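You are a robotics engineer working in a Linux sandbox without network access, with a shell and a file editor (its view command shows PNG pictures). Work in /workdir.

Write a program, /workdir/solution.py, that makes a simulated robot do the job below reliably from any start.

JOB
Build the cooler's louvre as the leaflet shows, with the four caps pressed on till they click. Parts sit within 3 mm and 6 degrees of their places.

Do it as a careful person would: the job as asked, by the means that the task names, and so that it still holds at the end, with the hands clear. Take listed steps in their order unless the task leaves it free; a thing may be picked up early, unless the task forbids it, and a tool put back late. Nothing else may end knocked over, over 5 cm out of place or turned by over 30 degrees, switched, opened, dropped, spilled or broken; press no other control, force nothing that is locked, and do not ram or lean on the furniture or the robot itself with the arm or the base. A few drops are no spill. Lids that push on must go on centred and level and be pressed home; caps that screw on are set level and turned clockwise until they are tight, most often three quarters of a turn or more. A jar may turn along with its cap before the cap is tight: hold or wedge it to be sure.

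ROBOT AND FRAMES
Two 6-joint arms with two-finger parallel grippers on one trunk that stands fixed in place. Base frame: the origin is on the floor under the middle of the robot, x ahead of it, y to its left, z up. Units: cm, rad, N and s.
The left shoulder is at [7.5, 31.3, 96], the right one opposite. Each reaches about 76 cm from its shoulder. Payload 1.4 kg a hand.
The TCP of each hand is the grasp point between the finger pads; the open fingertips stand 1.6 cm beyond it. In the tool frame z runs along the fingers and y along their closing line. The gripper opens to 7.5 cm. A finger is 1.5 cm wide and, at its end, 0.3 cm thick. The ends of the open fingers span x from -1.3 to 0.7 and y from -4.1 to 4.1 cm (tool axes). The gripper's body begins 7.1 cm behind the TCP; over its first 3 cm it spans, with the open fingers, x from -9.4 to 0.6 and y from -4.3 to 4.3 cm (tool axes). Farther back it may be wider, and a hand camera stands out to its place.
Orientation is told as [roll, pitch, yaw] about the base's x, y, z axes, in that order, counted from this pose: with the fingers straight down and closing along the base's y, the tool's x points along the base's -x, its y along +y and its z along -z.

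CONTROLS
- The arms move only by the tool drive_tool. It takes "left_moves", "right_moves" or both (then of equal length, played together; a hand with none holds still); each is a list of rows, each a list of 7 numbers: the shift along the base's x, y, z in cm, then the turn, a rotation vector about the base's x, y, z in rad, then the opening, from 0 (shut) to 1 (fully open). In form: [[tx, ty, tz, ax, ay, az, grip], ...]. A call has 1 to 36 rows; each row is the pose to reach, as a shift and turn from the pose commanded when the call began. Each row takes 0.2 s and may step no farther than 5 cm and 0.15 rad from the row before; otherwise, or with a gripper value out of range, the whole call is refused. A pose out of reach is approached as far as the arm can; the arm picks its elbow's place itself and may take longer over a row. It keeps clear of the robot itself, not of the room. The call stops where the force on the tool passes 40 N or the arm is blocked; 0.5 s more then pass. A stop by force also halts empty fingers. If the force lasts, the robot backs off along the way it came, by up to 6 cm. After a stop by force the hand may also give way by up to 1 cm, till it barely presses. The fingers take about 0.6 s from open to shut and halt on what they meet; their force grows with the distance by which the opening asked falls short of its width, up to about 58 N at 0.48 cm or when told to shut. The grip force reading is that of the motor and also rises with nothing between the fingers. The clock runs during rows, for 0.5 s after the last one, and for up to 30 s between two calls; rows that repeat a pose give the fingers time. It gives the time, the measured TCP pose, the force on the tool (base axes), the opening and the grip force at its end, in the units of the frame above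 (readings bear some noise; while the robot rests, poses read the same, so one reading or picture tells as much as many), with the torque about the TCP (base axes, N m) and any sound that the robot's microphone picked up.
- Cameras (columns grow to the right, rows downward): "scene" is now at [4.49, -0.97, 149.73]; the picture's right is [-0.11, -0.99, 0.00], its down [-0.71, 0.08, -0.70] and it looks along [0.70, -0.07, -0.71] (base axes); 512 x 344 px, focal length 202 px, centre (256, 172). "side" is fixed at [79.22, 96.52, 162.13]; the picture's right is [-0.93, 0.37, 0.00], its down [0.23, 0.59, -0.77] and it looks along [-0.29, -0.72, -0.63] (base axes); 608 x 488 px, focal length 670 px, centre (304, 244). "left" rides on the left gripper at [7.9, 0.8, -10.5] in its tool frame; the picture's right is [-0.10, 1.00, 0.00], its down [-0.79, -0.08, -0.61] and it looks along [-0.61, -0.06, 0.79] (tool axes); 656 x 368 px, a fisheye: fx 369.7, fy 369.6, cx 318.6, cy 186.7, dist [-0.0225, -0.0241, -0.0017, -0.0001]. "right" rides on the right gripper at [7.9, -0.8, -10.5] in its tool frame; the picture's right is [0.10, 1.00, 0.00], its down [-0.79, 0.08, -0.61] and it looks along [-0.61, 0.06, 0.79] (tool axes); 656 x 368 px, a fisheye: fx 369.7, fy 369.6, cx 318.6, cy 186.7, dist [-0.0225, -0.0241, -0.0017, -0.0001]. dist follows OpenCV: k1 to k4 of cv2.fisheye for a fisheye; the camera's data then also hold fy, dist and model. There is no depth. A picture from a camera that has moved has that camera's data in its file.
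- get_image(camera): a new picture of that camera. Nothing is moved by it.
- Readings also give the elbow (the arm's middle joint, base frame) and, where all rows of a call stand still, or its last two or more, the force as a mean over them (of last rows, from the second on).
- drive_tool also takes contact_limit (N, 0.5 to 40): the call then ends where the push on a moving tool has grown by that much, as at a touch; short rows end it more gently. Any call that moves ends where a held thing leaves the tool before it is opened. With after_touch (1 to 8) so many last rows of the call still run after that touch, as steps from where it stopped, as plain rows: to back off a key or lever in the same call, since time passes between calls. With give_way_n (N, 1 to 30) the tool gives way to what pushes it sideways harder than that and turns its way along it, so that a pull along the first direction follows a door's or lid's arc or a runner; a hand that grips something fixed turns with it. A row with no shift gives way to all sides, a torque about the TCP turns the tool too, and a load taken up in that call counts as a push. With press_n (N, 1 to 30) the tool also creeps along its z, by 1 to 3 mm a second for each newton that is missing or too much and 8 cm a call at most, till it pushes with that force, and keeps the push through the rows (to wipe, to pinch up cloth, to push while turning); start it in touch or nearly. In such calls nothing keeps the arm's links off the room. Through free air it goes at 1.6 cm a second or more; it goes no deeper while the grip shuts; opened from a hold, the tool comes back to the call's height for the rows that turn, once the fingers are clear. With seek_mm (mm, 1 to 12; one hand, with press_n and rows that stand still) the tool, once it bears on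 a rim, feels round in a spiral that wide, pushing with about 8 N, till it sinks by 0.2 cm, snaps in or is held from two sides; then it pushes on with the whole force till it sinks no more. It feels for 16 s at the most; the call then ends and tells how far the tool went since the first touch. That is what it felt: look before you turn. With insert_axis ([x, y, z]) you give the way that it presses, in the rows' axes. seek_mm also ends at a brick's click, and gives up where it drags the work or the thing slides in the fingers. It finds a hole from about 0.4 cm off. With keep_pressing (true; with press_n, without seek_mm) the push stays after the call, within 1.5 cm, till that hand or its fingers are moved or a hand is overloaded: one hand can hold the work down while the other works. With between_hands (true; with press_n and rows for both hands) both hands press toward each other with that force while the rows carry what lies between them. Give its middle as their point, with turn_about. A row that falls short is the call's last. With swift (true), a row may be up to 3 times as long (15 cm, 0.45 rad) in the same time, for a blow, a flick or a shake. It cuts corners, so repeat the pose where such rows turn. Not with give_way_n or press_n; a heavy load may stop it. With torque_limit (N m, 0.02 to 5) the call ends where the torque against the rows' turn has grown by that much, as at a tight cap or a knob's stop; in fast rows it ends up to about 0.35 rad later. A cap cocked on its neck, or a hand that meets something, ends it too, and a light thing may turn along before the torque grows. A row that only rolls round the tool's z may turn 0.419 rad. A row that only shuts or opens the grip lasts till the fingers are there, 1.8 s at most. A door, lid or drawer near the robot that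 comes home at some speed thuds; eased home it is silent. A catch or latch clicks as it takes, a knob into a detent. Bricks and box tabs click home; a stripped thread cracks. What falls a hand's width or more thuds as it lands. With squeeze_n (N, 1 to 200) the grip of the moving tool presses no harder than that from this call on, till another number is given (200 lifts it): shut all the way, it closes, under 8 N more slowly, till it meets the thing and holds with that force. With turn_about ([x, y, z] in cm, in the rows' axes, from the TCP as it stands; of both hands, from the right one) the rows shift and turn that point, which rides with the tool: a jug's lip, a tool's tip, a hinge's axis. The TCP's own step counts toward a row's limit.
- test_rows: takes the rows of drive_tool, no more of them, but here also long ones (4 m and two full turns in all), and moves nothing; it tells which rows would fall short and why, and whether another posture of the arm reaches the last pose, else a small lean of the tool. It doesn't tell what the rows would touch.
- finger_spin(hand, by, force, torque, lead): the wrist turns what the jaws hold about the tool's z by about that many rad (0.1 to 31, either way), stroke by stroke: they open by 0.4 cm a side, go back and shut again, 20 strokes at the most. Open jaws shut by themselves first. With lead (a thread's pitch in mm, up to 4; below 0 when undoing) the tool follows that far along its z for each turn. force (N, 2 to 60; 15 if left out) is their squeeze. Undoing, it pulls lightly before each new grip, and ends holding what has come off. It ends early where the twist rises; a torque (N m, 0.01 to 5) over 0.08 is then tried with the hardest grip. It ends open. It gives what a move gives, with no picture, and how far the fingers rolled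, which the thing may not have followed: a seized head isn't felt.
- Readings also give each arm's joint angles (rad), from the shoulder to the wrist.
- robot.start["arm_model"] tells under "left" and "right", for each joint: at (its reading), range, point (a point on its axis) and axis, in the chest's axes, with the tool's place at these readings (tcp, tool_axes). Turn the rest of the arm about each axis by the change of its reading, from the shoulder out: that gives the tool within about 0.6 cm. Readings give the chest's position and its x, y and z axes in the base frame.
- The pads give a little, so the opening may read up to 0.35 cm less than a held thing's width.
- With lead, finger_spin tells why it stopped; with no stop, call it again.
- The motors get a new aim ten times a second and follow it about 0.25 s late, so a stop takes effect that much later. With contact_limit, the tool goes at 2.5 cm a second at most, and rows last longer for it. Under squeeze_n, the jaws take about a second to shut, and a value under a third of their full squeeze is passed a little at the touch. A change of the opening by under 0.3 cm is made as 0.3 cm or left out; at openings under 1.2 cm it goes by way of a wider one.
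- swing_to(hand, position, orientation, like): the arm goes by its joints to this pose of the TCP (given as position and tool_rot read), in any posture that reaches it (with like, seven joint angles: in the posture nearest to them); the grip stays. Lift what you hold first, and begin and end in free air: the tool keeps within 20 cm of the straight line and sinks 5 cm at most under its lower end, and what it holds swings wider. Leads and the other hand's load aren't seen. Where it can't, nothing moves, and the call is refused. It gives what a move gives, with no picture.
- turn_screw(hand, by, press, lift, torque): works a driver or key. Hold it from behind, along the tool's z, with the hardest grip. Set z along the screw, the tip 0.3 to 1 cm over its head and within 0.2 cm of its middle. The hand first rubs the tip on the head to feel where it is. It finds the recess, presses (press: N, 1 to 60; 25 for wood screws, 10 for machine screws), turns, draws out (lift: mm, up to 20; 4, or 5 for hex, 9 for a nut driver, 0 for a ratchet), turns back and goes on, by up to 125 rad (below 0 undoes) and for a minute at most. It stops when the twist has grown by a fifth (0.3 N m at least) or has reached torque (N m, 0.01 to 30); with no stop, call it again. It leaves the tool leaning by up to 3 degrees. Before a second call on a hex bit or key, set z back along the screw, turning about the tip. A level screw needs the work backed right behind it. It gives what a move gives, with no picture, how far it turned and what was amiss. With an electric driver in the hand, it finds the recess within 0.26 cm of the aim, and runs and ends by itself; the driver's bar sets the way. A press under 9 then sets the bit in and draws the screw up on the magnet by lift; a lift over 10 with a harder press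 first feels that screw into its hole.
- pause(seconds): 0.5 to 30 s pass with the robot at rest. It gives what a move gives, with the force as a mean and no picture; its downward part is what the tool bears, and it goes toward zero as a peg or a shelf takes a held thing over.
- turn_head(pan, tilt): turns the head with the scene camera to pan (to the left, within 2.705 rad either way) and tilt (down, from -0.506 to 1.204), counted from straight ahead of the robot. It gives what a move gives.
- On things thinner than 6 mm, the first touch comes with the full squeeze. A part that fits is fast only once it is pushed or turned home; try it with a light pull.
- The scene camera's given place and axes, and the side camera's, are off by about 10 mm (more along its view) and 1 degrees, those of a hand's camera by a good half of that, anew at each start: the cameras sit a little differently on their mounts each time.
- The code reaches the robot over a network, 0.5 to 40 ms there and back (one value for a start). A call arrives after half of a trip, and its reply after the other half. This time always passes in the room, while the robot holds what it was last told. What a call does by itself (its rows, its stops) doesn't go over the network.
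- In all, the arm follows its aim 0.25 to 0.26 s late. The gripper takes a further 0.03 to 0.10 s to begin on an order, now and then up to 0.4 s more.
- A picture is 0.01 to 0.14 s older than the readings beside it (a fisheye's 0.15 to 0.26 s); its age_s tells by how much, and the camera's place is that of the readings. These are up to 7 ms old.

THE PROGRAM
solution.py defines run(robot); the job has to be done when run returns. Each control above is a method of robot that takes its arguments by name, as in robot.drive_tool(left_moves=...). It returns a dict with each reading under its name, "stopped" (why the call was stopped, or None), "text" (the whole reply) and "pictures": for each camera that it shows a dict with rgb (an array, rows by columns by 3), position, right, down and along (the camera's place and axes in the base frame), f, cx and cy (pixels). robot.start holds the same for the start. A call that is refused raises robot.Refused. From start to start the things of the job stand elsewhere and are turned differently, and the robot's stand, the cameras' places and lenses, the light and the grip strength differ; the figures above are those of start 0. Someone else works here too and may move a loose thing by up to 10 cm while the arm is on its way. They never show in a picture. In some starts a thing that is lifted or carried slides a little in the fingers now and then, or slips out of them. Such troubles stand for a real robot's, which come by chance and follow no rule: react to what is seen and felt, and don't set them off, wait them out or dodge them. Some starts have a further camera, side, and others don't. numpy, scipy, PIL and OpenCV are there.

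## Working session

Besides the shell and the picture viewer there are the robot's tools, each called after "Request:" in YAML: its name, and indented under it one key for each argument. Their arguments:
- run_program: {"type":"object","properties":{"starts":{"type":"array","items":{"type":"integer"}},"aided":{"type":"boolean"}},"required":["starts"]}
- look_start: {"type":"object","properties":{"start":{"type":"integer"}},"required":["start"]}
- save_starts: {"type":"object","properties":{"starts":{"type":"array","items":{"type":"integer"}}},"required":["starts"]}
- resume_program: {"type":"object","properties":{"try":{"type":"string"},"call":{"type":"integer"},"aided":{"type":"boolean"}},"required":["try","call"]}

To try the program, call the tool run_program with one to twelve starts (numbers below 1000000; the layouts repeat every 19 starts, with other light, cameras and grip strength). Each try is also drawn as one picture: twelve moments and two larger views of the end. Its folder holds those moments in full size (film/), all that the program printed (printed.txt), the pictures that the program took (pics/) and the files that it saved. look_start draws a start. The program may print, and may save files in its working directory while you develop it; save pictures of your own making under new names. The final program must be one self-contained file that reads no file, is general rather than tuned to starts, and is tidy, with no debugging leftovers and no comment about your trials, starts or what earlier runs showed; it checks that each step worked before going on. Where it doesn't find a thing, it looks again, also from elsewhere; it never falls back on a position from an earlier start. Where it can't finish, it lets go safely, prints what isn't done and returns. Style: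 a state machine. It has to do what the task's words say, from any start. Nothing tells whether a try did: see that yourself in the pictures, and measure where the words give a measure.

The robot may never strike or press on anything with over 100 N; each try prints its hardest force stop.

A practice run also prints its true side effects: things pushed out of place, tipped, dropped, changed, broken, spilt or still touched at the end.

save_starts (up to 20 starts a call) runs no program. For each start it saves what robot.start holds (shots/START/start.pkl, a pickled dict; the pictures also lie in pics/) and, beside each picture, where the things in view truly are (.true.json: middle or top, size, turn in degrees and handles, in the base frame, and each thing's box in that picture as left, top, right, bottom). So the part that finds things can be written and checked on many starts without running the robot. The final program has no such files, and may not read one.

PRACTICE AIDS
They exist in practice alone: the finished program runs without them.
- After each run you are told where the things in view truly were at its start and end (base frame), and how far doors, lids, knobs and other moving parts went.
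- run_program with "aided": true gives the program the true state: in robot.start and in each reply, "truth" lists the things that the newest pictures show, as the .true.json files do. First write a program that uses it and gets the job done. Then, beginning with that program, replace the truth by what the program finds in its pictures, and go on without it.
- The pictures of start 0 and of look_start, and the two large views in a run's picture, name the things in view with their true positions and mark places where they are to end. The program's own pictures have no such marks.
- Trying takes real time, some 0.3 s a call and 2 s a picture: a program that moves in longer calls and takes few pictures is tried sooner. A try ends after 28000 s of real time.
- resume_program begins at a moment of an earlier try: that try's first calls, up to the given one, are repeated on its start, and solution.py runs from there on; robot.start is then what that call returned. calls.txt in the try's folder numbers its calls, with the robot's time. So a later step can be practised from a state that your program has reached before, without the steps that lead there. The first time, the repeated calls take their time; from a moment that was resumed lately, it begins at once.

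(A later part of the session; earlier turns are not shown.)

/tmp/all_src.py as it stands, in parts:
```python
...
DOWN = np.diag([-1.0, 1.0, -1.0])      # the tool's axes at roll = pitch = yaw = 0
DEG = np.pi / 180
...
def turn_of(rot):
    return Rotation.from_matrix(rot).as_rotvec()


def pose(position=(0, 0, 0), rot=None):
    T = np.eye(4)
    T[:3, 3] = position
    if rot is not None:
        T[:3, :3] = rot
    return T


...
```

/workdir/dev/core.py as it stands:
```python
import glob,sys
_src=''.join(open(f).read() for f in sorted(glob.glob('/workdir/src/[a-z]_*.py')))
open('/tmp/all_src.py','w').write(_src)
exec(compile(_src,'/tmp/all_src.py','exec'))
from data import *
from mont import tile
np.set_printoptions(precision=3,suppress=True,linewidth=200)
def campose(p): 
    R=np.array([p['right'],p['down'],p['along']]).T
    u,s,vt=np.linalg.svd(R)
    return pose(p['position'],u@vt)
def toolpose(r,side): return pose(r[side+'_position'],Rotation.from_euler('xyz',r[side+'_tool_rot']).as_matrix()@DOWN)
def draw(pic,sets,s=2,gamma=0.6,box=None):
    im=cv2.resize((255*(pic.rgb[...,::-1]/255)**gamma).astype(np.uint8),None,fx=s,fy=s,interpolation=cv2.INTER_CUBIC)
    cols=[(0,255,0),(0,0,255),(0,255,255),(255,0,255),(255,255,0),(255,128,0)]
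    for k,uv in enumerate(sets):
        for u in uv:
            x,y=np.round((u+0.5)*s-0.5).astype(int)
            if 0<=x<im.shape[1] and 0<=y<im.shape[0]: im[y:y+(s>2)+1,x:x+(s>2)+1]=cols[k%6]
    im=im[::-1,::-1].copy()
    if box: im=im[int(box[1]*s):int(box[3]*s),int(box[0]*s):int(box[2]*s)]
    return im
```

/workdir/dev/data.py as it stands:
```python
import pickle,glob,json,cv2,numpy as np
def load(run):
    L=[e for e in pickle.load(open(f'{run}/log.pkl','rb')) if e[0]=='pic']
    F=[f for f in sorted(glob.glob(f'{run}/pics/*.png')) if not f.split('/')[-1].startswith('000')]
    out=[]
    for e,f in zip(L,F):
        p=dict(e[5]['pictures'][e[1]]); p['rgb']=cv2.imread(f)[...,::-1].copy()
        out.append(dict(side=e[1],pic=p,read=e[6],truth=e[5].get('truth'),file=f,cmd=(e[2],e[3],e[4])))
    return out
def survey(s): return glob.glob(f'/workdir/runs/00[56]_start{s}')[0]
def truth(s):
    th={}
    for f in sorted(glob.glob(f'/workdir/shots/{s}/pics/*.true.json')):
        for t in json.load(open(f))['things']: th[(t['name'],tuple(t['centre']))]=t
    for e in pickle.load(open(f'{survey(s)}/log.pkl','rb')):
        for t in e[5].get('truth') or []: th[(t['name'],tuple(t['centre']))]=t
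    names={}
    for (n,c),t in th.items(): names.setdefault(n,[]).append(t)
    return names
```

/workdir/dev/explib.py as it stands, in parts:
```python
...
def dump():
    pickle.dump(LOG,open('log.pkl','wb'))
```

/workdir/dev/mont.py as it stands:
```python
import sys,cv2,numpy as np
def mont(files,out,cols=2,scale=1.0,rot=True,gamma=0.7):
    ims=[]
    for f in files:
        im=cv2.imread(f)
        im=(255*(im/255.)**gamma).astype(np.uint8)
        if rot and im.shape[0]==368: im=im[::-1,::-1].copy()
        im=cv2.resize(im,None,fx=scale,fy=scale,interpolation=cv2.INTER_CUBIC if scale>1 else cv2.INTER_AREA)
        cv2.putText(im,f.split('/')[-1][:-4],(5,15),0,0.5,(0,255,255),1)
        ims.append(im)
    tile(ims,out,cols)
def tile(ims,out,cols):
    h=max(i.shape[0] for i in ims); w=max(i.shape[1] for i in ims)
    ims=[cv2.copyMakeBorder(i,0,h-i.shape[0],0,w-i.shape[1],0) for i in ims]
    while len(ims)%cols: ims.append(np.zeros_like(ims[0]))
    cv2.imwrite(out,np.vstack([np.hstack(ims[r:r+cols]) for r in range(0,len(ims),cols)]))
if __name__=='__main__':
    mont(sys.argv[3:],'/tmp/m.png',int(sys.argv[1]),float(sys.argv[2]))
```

View /workdir/start0/pics/000_scene.png

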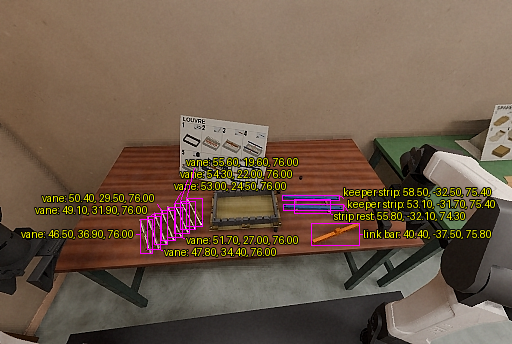

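```bash
cd /workdir; cat solution.py | tail -30; cd dev; python3 mont.py 2 1.0 ../runs/005_start1/pics/0[0-9][1-9]*.png ../runs/005_start1/pics/0[1-9]0*.png 2>/dev/null || ls ../runs/005_start1/pics; python3 - <<'E'
from core import *
for s in range(19):
    t=truth(s)
    print(s, ' | '.join(f"{n}:{np.round(v[0]['centre'][:2],0).astype(int).tolist()}" + (f"@{v[0].get('turn')}" if 'cap' not in n else '') for n,v in t.items() if 'vane' not in n))
print(t.keys()); print(list(t.values())[0])
E
```

```text
        rows=[[float(v) for v in r] for r in rows]
        r=s.robot.drive_tool(**{s.side+'_moves':rows},**kw)
        s.p,s.R,s.g,s.last=p,R,g,r
        LOG.append(('go',s.side,p,R,g,strip(r)))
        if r['stopped'] or 'reach' in r['text']:
            print('STOP',r['stopped'],[l for l in r['text'].split('\n') if 'reach' in l]); s.p,s.R=s.pos(),s.rot()
        if verbose: print(s.side,'cmd',p,'err',(s.pos()-p),'dq',(ik(s.side,s.pos(),s.rot())[0]-q)*1000,'F',r[s.side+'_wrist_force'],'w',r[s.side+'_width'])
        return r
    def pic(s,cam=None):
        r=s.robot.get_image(camera=cam or s.side)
        LOG.append(('pic',cam or s.side,s.p,s.R,s.g,strip(r),strip(s.last)))
        return r
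    def shot(s,p,R,g=None):
        if s.go(p,R,g,hold=2): s.pic()
def dump():
    pickle.dump(LOG,open('log.pkl','wb'))
def run(robot):
    t=time.time()
    L=Arm(robot,'left'); Rr=Arm(robot,'right')
    L.shot([27,42,101],ori(0,0),0.0)
    Rr.shot([27,-48,101],ori(-10,0),0.0)
    Rr.shot([30,-30,101],ori(0,0),0.0)
    Rr.shot([31,-10,100],ori(10,0),0.0)
    Rr.shot([48,-10,88],ori(15,5),0.0)
    Rr.go([30,-30,101],ori(0,0),0.0)
    L.shot([31,20,101],ori(0,0),0.0)
    L.shot([33,6,98],ori(-10,3),0.0)
    L.shot([48,10,88],ori(-15,5),0.0)
    dump()
    print(round(time.time()-t))
0 link bar:[40, -38]@None | keeper strip:[53, -32]@None | press cap:[72, -32] | strip rest:[56, -32]@None | louvre frame:[56, -2]@None
1 link bar:[44, -16]@None | keeper strip:[57, -24]@None | press cap:[37, -20] | strip rest:[59, -23]@None | louvre frame:[52, 12]@None | louvre leaflet:[80, 24]@None
2 link bar:[44, -30]@None | keeper strip:[55, -41]@None | press cap:[74, -24] | strip rest:[57, -41]@None | louvre frame:[57, -6]@None
3 link bar:[41, -57]@None | keeper strip:[51, -48]@None | press cap:[46, -36] | strip rest:[54, -48]@None | louvre frame:[55, -16]@None
4 link bar:[39, -22]@None | keeper strip:[48, -30]@None | press cap:[67, 0] | strip rest:[50, -30]@None | louvre frame:[54, 4]@None
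5 link bar:[59, -40]@None | keeper strip:[65, -31]@None | press cap:[60, -48] | louvre frame:[46, -6]@None
6 link bar:[43, -46]@None | keeper strip:[56, -38]@None | press cap:[78, -33] | strip rest:[59, -37]@None | louvre frame:[56, -4]@None
7 link bar:[41, -33]@None | keeper strip:[50, -37]@None | press cap:[69, -36] | strip rest:[52, -36]@None | louvre frame:[58, -3]@None
8 link bar:[45, -27]@None | keeper strip:[53, -24]@None | press cap:[68, -27] | strip rest:[55, -23]@None | louvre frame:[53, 6]@None
9 link bar:[40, -22]@None | keeper strip:[51, -27]@None | press cap:[42, 7] | strip rest:[54, -27]@None | louvre frame:[53, 6]@None
10 link bar:[44, -33]@None | keeper strip:[63, -40]@None | press cap:[74, -4] | louvre frame:[58, -7]@None
11 link bar:[46, -26]@None | keeper strip:[56, -34]@None | press cap:[43, 3] | strip rest:[59, -34]@None | louvre frame:[56, 2]@None
12 link bar:[40, -38]@None | keeper strip:[47, -37]@None | press cap:[68, -20] | strip rest:[50, -38]@None | louvre frame:[54, -2]@None
13 link bar:[43, -39]@None | keeper strip:[52, -27]@None | press cap:[39, 0] | strip rest:[55, -27]@None | louvre frame:[55, 5]@None
14 link bar:[38, 9]@None | keeper strip:[51, -29]@None | press cap:[62, -19] | louvre frame:[53, 3]@None
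15 link bar:[40, -27]@None | keeper strip:[46, -33]@None | press cap:[69, -19] | strip rest:[49, -33]@None | louvre frame:[56, -2]@None
16 link bar:[39, -30]@None | keeper strip:[53, -37]@None | press cap:[70, -36] | strip rest:[56, -37]@None | louvre frame:[56, -5]@None
17 link bar:[46, -40]@None | keeper strip:[58, -32]@None | press cap:[72, -5] | strip rest:[61, -33]@None | louvre frame:[57, -1]@None
18 link bar:[42, -32]@None | keeper strip:[53, -44]@None | press cap:[70, -5] | strip rest:[56, -44]@None | louvre frame:[57, -12]@None
dict_keys(['vane', 'link bar', 'keeper strip', 'press cap', 'vane stand', 'strip rest', 'louvre frame'])
[{'name': 'vane', 'centre': [51.0, 27.4, 77.2], 'size': [0.5, 16.2, 3.4], 'yaw': -99.0, 'tilt': 0, 'foot_top_z': [75.5, 78.9]}, {'name': 'vane', 'centre': [50.6, 24.7, 77.2], 'size': [0.5, 16.2, 3.4], 'yaw': -99.0, 'tilt': 0, 'foot_top_z': [75.5, 78.9]}, {'name': 'vane', 'centre': [50.1, 21.9, 77.2], 'size': [0.5, 16.2, 3.4], 'yaw': -99.0, 'tilt': 0, 'foot_top_z': [75.5, 78.9]}, {'name': 'vane', 'centre': [49.7, 19.1, 77.2], 'size': [0.5, 16.2, 3.4], 'yaw': -99.0, 'tilt': 0, 'foot_top_z': [75.5, 78.9]}, {'name': 'vane', 'centre': [49.2, 16.4, 77.2], 'size': [0.5, 16.2, 3.4], 'yaw': -99.0, 'tilt': 0, 'foot_top_z': [75.5, 78.9]}, {'name': 'vane', 'centre': [48.8, 13.6, 77.2], 'size': [0.5, 16.2, 3.4], 'yaw': -99.0, 'tilt': 0, 'foot_top_z': [75.5, 78.9]}, {'name': 'vane', 'centre': [48.3, 10.8, 77.2], 'size': [0.5, 16.2, 3.4], 'yaw': -99.0, 'tilt': 0, 'foot_top_z': [75.5, 78.9]}, {'name': 'vane', 'centre': [47.9, 8.1, 77.2], 'size': [0.5, 16.2, 3.4], 'yaw': -99.0, 'tilt': 0, 'foot_top_z': [75.5, 78.9]}]
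```

```bash
cd /workdir/dev; ls ../runs/005_start1/pics ../runs/004_start3/pics | tr '\n' ' '; python3 mont.py 2 1.0 $(ls ../runs/005_start1/pics/*.png | grep -v 000_); cp /tmp/m.png /tmp/m1.png;  python3 mont.py 3 0.8 $(ls ../runs/004_start3/pics/*.png | grep -v 000_ | head -21)
```

```text
../runs/004_start3/pics: 000_left.json 000_left.png 000_right.json 000_right.png 000_scene.json 000_scene.png 000_side.json 000_side.png 003_right.json 003_right.png 006_right.json 006_right.png 008_right.json 008_right.png 012_right.json 012_right.png 015_right.json 015_right.png 018_right.json 018_right.png 020_right.json 020_right.png 022_right.json 022_right.png 024_right.json 024_right.png 027_right.json 027_right.png 029_right.json 029_right.png 031_right.json 031_right.png 034_right.json 034_right.png 036_right.json 036_right.png 038_right.json 038_right.png 041_right.json 041_right.png 047_left.json 047_left.png 049_left.json 049_left.png 052_left.json 052_left.png 055_left.json 055_left.png 059_left.json 059_left.png 063_left.json 063_left.png  ../runs/005_start1/pics: 000_left.json 000_left.png 000_right.json 000_right.png 000_scene.json 000_scene.png 000_side.json 000_side.png 002_left.json 002_left.png 004_right.json 004_right.png 007_right.json 007_right.png 009_right.json 009_right.png 011_right.json 011_right.png 015_left.json 015_left.png 017_left.json 017_left.png 020_left.json 020_left.png 
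```

View /tmp/m1.png

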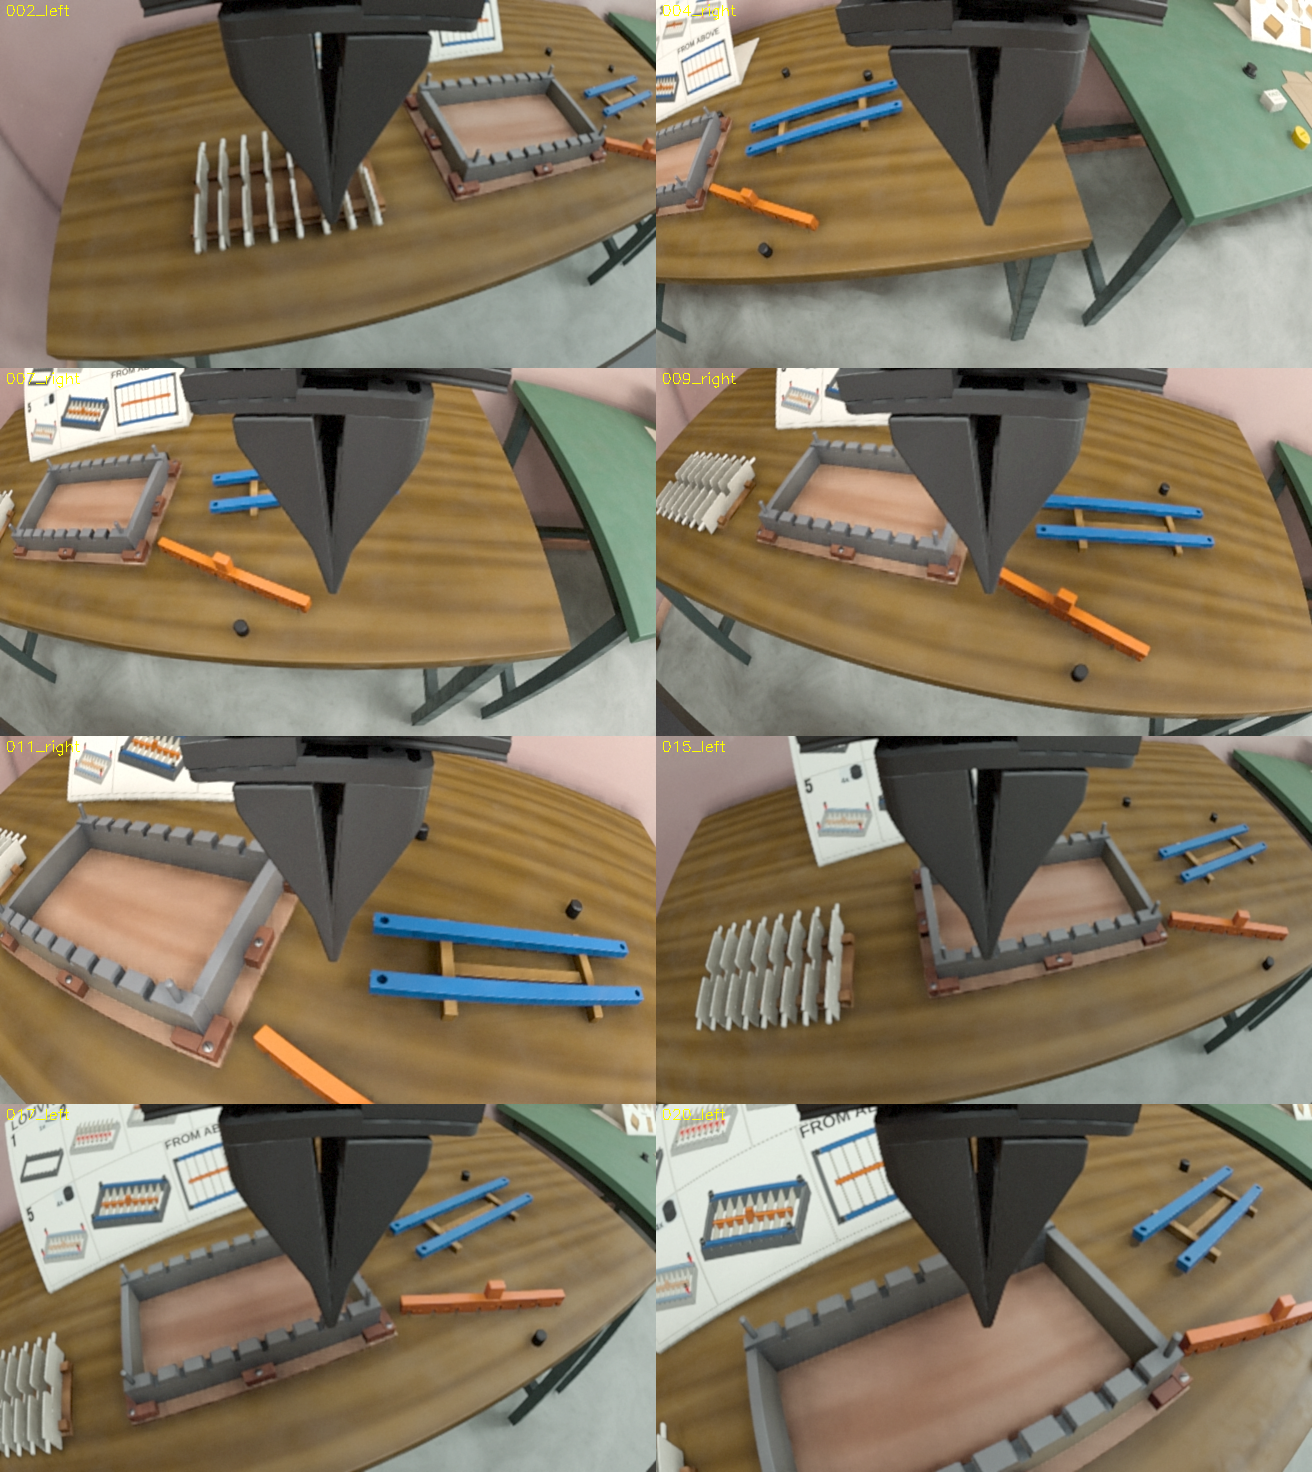

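View /tmp/m.png

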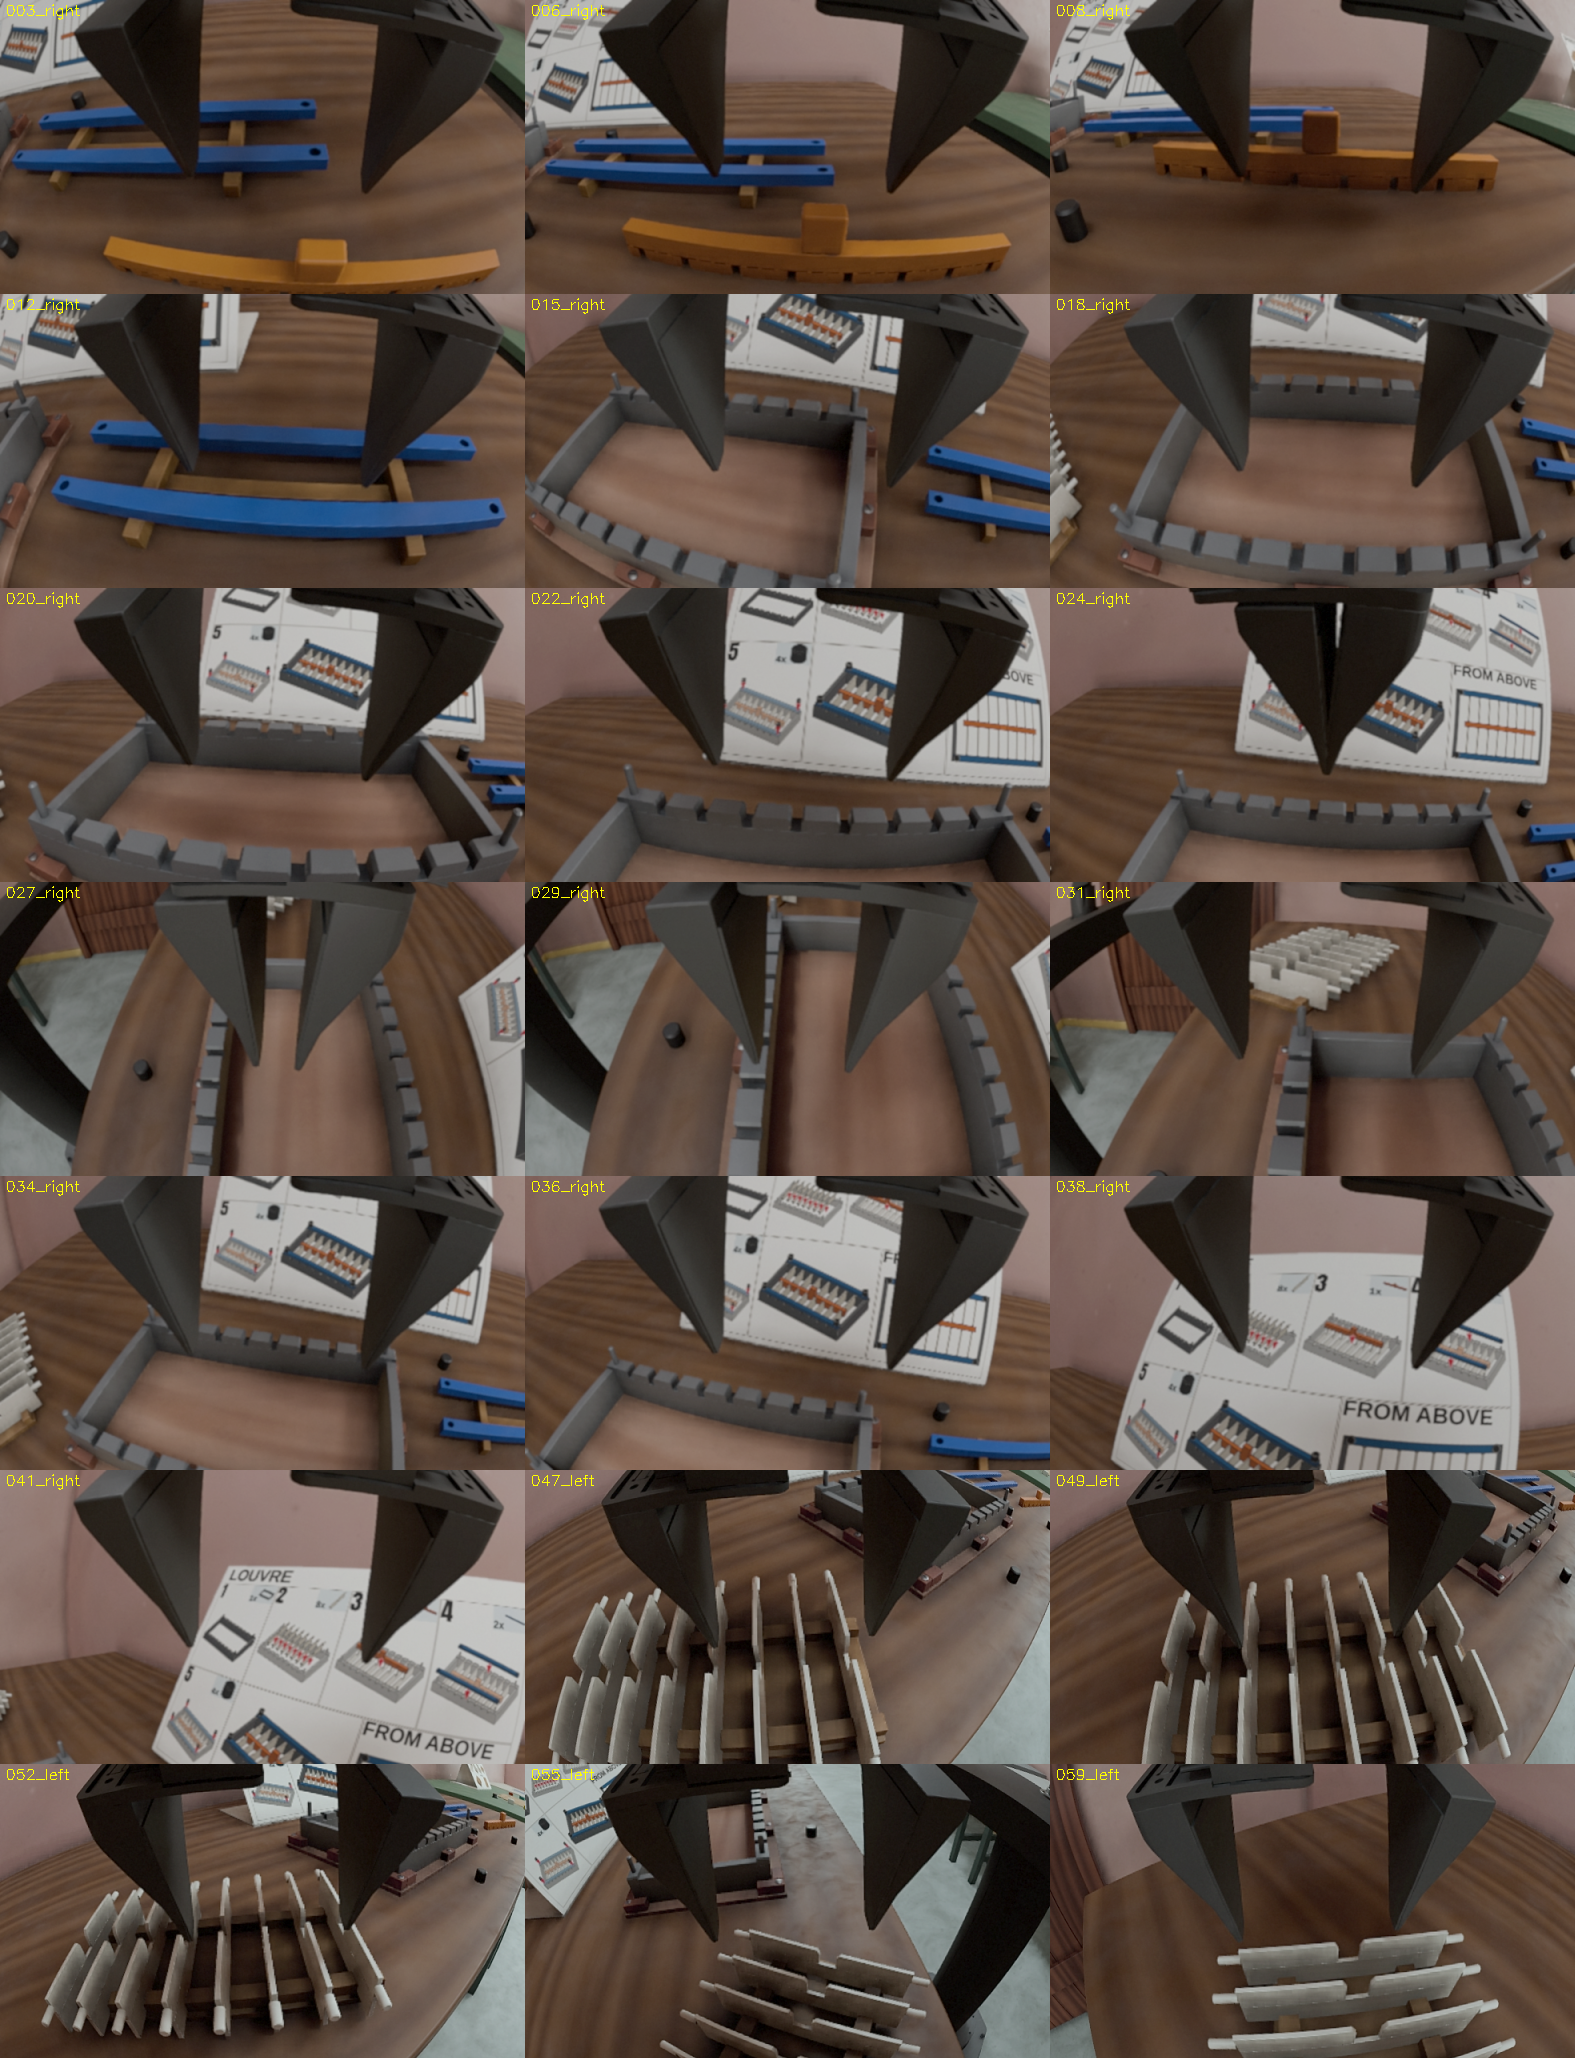

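```bash
cd /workdir; cat > src/e_kin.py <<'E'
# ---------------------------------------------------------------- kinematics of an arm

BASES = {"left": np.array([6.0, 30.0, 96.0]), "right": np.array([6.0, -30.0, 96.0])}
SHOULDER, UPPER, FORE, LINK = 2.0, 26.4, np.hypot(24.5, 6.0), 7.4
WRIST_TO_TCP = np.array([4.4, 0.0, 16.63])
# Joints: heading, shoulder, elbow (0 is straight), wrist pitch, wrist yaw, roll.
LOWEST = np.array([-2.5, -1.536, 0.0, -1.296, -1.536, -2.059])
HIGHEST = np.array([2.5, 2.059, 2.8, 1.776, 1.536, 2.059])


def about(axis, angles):
    """Rotations about a coordinate axis, one for each angle."""
    i, j = (axis + 1) % 3, (axis + 2) % 3
    rot = np.zeros(np.shape(angles) + (3, 3))
    rot[..., axis, axis] = 1
    rot[..., i, i] = rot[..., j, j] = np.cos(angles)
    rot[..., j, i] = np.sin(angles)
    rot[..., i, j] = -rot[..., j, i]
    return rot


def poses(positions, rots):
    T = np.zeros(np.shape(rots)[:-2] + (4, 4))
    T[..., :3, :3], T[..., :3, 3], T[..., 3, 3] = rots, positions, 1
    return T


def skeleton(side, joints):
    """The places of shoulder, elbow and the two wrist joints."""
    slopes = np.cumsum(joints[..., 1:4], -1)
    lengths = np.array([UPPER, FORE, LINK])
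    out, up = (np.insert(np.cumsum(lengths * f(slopes), -1), 0, 0, -1) for f in (np.sin, np.cos))
    heading = joints[..., :1]
    return BASES[side] + np.stack([(out + SHOULDER) * np.cos(heading), (out + SHOULDER) * np.sin(heading), up], -1)


def forward(side, joints):
    q = np.moveaxis(joints, -1, 0)
    rots = about(2, q[0]) @ about(1, q[1] + q[2] + q[3] - np.pi) @ about(0, q[4]) @ about(2, q[5]) @ DOWN
    return poses(skeleton(side, joints)[..., 3, :] + rots @ WRIST_TO_TCP, rots)


def inverse(side, T):
    """The joints for tool poses, and the reach to spare in cm (negative out of reach)."""
    wrist = T[..., :3, 3] - T[..., :3, :3] @ WRIST_TO_TCP - BASES[side]
    heading = np.arctan2(wrist[..., 1], wrist[..., 0])
    M = about(2, -heading) @ T[..., :3, :3] @ DOWN
    pitch = np.arctan2(M[..., 0, 2], M[..., 2, 2])
    out = np.hypot(wrist[..., 0], wrist[..., 1]) - SHOULDER + LINK * np.sin(pitch)
    up = wrist[..., 2] + LINK * np.cos(pitch)
    distance = np.hypot(out, up)
    elbow = np.arccos(np.clip((distance ** 2 - UPPER ** 2 - FORE ** 2) / (2 * UPPER * FORE), -1, 1))
    shoulder = np.arctan2(out, up) - np.arctan2(FORE * np.sin(elbow), UPPER + FORE * np.cos(elbow))
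    joints = np.stack([heading, shoulder, elbow, pitch + np.pi - shoulder - elbow,
                       -np.arcsin(np.clip(M[..., 1, 2], -1, 1)), np.arctan2(M[..., 1, 0], M[..., 1, 1])], -1)
    room = np.minimum(joints - LOWEST, HIGHEST - joints)[..., [0, 1, 3, 4, 5]].min(-1)
    return joints, np.minimum(UPPER + FORE - distance, 20 * room)


E
cat > dev/rec.py <<'E'

# ======== development harness
import pickle as _pk, time as _time, traceback as _tb
np.set_printoptions(precision=3, suppress=True, linewidth=200)
_LOG = []
def _strip(r): return {k: (v if k != 'pictures' else {c: {a: b for a, b in p.items() if a != 'rgb'} for c, p in v.items()}) for k, v in r.items()}
class _Rec:
    def __init__(s, robot):
        s._r, s.start, s.Refused = robot, robot.start, robot.Refused
        _LOG.append(('start', {}, _strip(robot.start)))
    def __getattr__(s, name):
        def f(**kw):
            try: r = getattr(s._r, name)(**kw)
            except s.Refused as e:
                _LOG.append((name, kw, {'refused': str(e)})); raise
            _LOG.append((name, kw, _strip(r)))
            return r
        return f
_run = run
def run(robot):
    try: _run(_Rec(robot))
    except Exception: print(_tb.format_exc()[-900:])
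    finally: _pk.dump(_LOG, open('log.pkl', 'wb'))
E
cat > build.py <<'E'
import sys,glob
src=''.join(open(f).read() for f in sorted(glob.glob('/workdir/src/[a-z]_*.py')))
for f in sys.argv[1:]: src+='\n'+open(f).read()
open('/workdir/solution.py','w').write(src.rstrip()+'\n')
compile(src,'solution.py','exec'); print(len(src.split('\n')),'lines')
E
cat > dev/x1.py <<'E'
def tool(r,side): return pose(r[side+'_position'],Rotation.from_euler('xyz',r[side+'_tool_rot']).as_matrix()@DOWN)
def ori(yaw,tilt,roll=0): return about(2,yaw*DEG)@about(1,-tilt*DEG)@about(2,roll*DEG)@DOWN
def run(robot):
    side='right'; S={'cmd':tool(robot.start,side),'g':1.0}
    def go(q,g=None,hold=0):
        g=S['g'] if g is None else g
        q0=inverse(side,S['cmd'])[0]
        n=max(1,int(np.abs(q-q0).max()/0.05)+1)
        Ts=forward(side,q0+np.outer(np.arange(1,n+1)/n,q-q0))
        rows=[[*(T[:3,3]-S['cmd'][:3,3]),*turn_of(T[:3,:3]@S['cmd'][:3,:3].T),g] for T in Ts]
        r=robot.drive_tool(right_moves=[[float(v) for v in w] for w in rows+rows[-1:]*hold])
        S['cmd'],S['g']=Ts[-1],g
        if r['stopped'] or 'reach' in r['text']: print(r['text'])
        return r
    go(inverse(side,pose([32,-22,100],ori(10,5)))[0],0.0,2); robot.get_image(camera=side)
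    for P in (pose([50,-8,87],ori(20,15)),pose([60,-6,87],ori(24,38))):
        q=inverse(side,P)[0]; go(q,1.0,2); robot.get_image(camera=side)
        sg=np.array([1,1,-1,1,1,1])
        for a in [2,4,8,12,16,14,12,10,8,6,4,0,-8,-16,-14,-12,-10,-8,-6,-4,0]:
            r=go(q+sg*a*1e-3,hold=1); robot.get_image(camera=side)
            print(a,np.round((inverse(side,tool(r,side))[0]-q)*sg*1000,1),r['right_wrist_force'])
        for k in range(2):
            r=robot.pause(seconds=2); print(np.round((inverse(side,tool(r,side))[0]-q)*sg*1000,1))
    print(r['text'])
E
python3 build.py dev/x1.py dev/rec.py; cd dev; python3 - <<'E'
from core import *
import explib
st=pickle.load(open('../shots/0/start.pkl','rb'))
for side in('left','right'):
    T=toolpose(st,side);q,m=inverse(side,T);print(q,m,st[side+'_joint angles'],np.abs(forward(side,q)-T).max())
print(explib.BEND)
E
```

```text
448 lines
[ 0.7   0.08  1.54  1.51  0.01 -0.7 ] 5.273199354011875 [-0.703, 0.082, 0.0, 1.777, 1.272, 1.583, -0.702] 1.4210854715202004e-14
[-0.46  0.09  1.54  1.51 -0.02  0.46] 5.404460641723707 [-0.463, 0.089, 0.0, 1.78, 1.265, 1.588, -0.461] 1.0658141036401503e-14
0.2401710078601731
```

Request:
run_program:
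  starts: [0]
  aided: true

```text
start 0: the program ran to its end; ended at 61 s after 94 calls; force stops 0; side effects: none; picture: runs/007_start0/film.png
truly, at the start (base frame, cm): vane middle [46.5, 36.9, 76.0], turned -62.0 degrees; vane middle [47.8, 34.4, 76.0], turned -62.0 degrees; vane middle [49.1, 31.9, 76.0], turned -62.0 degrees; vane middle [50.4, 29.5, 76.0], turned -62.0 degrees; vane middle [51.7, 27.0, 76.0], turned -62.0 degrees; vane middle [53.0, 24.5, 76.0], turned -62.0 degrees; vane middle [54.3, 22.0, 76.0], turned -62.0 degrees; vane middle [55.6, 19.6, 76.0], turned -62.0 degrees; link bar middle [40.4, -37.5, 75.8], turned 104.0 degrees; keeper strip middle [53.1, -31.7, 75.4], turned -98.0 degrees; keeper strip middle [58.5, -32.5, 75.4], turned -98.0 degrees; press cap middle [71.9, -31.8, 74.5], turned -5.0 degrees; press cap middle [44.6, -13.8, 74.5], turned -159.0 degrees; press cap middle [67.7, -20.5, 74.5], turned 95.0 degrees; press cap middle [64.1, -18.9, 74.5], turned 177.0 degrees; strip rest middle [55.8, -32.1, 74.3], turned -98.0 degrees
truly, at the end (base frame, cm): vane middle [46.5, 36.9, 76.0], turned -62.0 degrees; vane middle [47.8, 34.4, 76.0], turned -62.0 degrees; vane middle [49.1, 31.9, 76.0], turned -62.0 degrees; vane middle [50.4, 29.5, 76.0], turned -62.0 degrees; vane middle [51.7, 27.0, 76.0], turned -62.0 degrees; vane middle [53.0, 24.5, 76.0], turned -62.0 degrees; vane middle [54.3, 22.0, 76.0], turned -62.0 degrees; vane middle [55.6, 19.6, 76.0], turned -62.0 degrees; link bar middle [40.4, -37.5, 75.8], turned 104.0 degrees; keeper strip middle [53.1, -31.7, 75.4], turned -98.0 degrees; keeper strip middle [58.5, -32.5, 75.4], turned -98.0 degrees; press cap middle [71.9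, -31.8, 74.5], turned -5.0 degrees; press cap middle [44.6, -13.8, 74.5], turned -159.0 degrees; press cap middle [67.7, -20.5, 74.5], turned 95.0 degrees; press cap middle [64.1, -18.9, 74.5], turned 177.0 degrees; louvre frame middle [56.3, -2.2, 77.3], turned -92.0 degrees
.1 -24.5 -19.9 -14.5 -13.6] [1.0, 1.3, 0.0]
-14 [-10.9 -12.  -22.5 -18.1 -14.  -14.4] [2.3, 1.0, -0.1]
-12 [ -9.7 -12.8 -25.7 -20.3 -14.8 -13.6] [1.0, 0.8, -0.6]
-10 [ -9.  -12.3 -16.7 -10.  -13.2 -12.4] [-0.1, -0.2, -0.8]
-8 [ -8.4 -12.5 -17.3 -10.5 -13.3  -9.1] [-0.4, -0.6, -0.4]
-6 [ -6.9  -8.8  -6.4  -4.3 -13.3  -8.6] [-0.5, -0.6, -1.4]
-4 [ -5.8  -7.5  -2.9  -1.2 -11.9  -7.8] [-1.1, -0.7, 0.2]
0 [-1.3 -4.   3.1  2.8 -8.  -1.5] [-0.1, -0.6, 0.4]
[-1.5 -4.3  2.7  2.6 -7.9 -1.4]
[-1.5 -4.3  2.7  2.6 -7.9 -1.4]
2 [ 7.2 -6.5 -9.1 -4.4 -5.  -0.1] [-3.0, -1.9, -0.1]
4 [ 4.3 -1.9  2.3  4.4  1.7  2.2] [0.2, 0.3, -0.4]
8 [ 6.9 -2.5  1.5  4.2  2.3  1.7] [-1.3, -0.1, -0.7]
12 [10.3  1.4  7.2 11.1  4.6  8.6] [-0.1, 0.3, 0.1]
16 [13.5  2.5  4.9  7.8 12.2 13.2] [0.0, -0.3, 0.3]
14 [11.3  3.   6.7  9.  13.5 14.9] [-0.7, -0.1, -0.4]
12 [11.7  5.1  6.5  6.7 12.  13. ] [0.1, -0.2, -0.6]
10 [10.1  6.3  7.   6.1 13.  14.2] [0.4, -1.2, -0.4]
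8 [ 9.1  5.1  2.9  3.1 10.4  9.6] [0.6, -0.1, -0.1]
6 [ 8.   5.1  2.4  2.7 11.  10.4] [0.4, 0.4, -0.5]
4 [ 6.7  7.7  8.5  8.1 10.8  7.5] [1.4, 0.0, 0.5]
0 [ 2.8  5.1 -1.7 -4.6  3.4  1.8] [1.2, 0.3, -0.4]
-8 [-5.3  3.5 -0.9 -2.2 -6.1 -5.2] [0.5, 0.5, -0.6]
-16 [-12.5 -10.5 -20.8 -19.  -14.1 -15.2] [0.8, -0.4, 0.1]
-14 [-11.7 -10.7 -23.3 -21.2 -12.8 -11.1] [0.0, -0.1, -0.4]
-12 [-11.3  -9.5  -8.7  -3.9 -12.  -11.4] [0.4, 1.0, -0.2]
-10 [ -9.6  -9.3  -9.2  -5.6 -13.4 -12. ] [0.3, -0.7, -0.7]
-8 [ -7.9 -10.9  -8.2  -4.  -10.2  -7.8] [2.8, 0.7, 0.4]
-6 [ -6.8 -11.  -10.   -5.7 -10.9  -8.7] [-0.6, -0.2, 0.8]
-4 [-6.6 -8.7 -5.  -3.1 -8.3 -4.1] [0.1, -0.1, 0.1]
0 [-4.2 -9.7 -8.2 -2.3 -2.4 -0.5] [0.2, 0.2, 0.4]
[-4.2 -9.7 -8.2 -2.3 -2.4 -0.5]
[-4.2 -9.7 -8.2 -2.3 -2.4 -0.5]
time_s: 60.9
left_position: [24.07, 49.29, 97.07]
left_tool_rot: [0.016, 0.0, 0.002]
left_wrist_force: [0.2, 0.3, 0.6]
left_mean force: [0.13, -0.15, -0.07]
left_torque: [0.02, -0.03, 0.0]
left_width: 7.5
left_grip_force: 0.0
left_joint angles: [-0.703, 0.082, 0.0, 1.777, 1.272, 1.583, -0.702]
left_elbow: [9.21, 32.73, 122.31]
right_position: [60.05, -6.29, 87.28]
right_tool_rot: [-0.002, -0.667, 0.414]
right_wrist_force: [-1.7, 0.2, -0.8]
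right_mean force: [-0.79, -0.31, -0.12]
right_torque: [0.01, 0.0, 0.0]
right_width: 7.5
right_grip_force: 0.1
right_joint angles: [0.414, 0.899, 0.0, 1.054, 0.52, 1.573, 0.0]
right_elbow: [26.69, -20.88, 112.39]
chest position: [0.0, 0.0, 96.0]
chest axes: [[1.0, 0.0, 0.0], [0.0, 1.0, 0.0], [0.0, 0.0, 1.0]]
head pan, tilt: [-0.106, 0.796]
```

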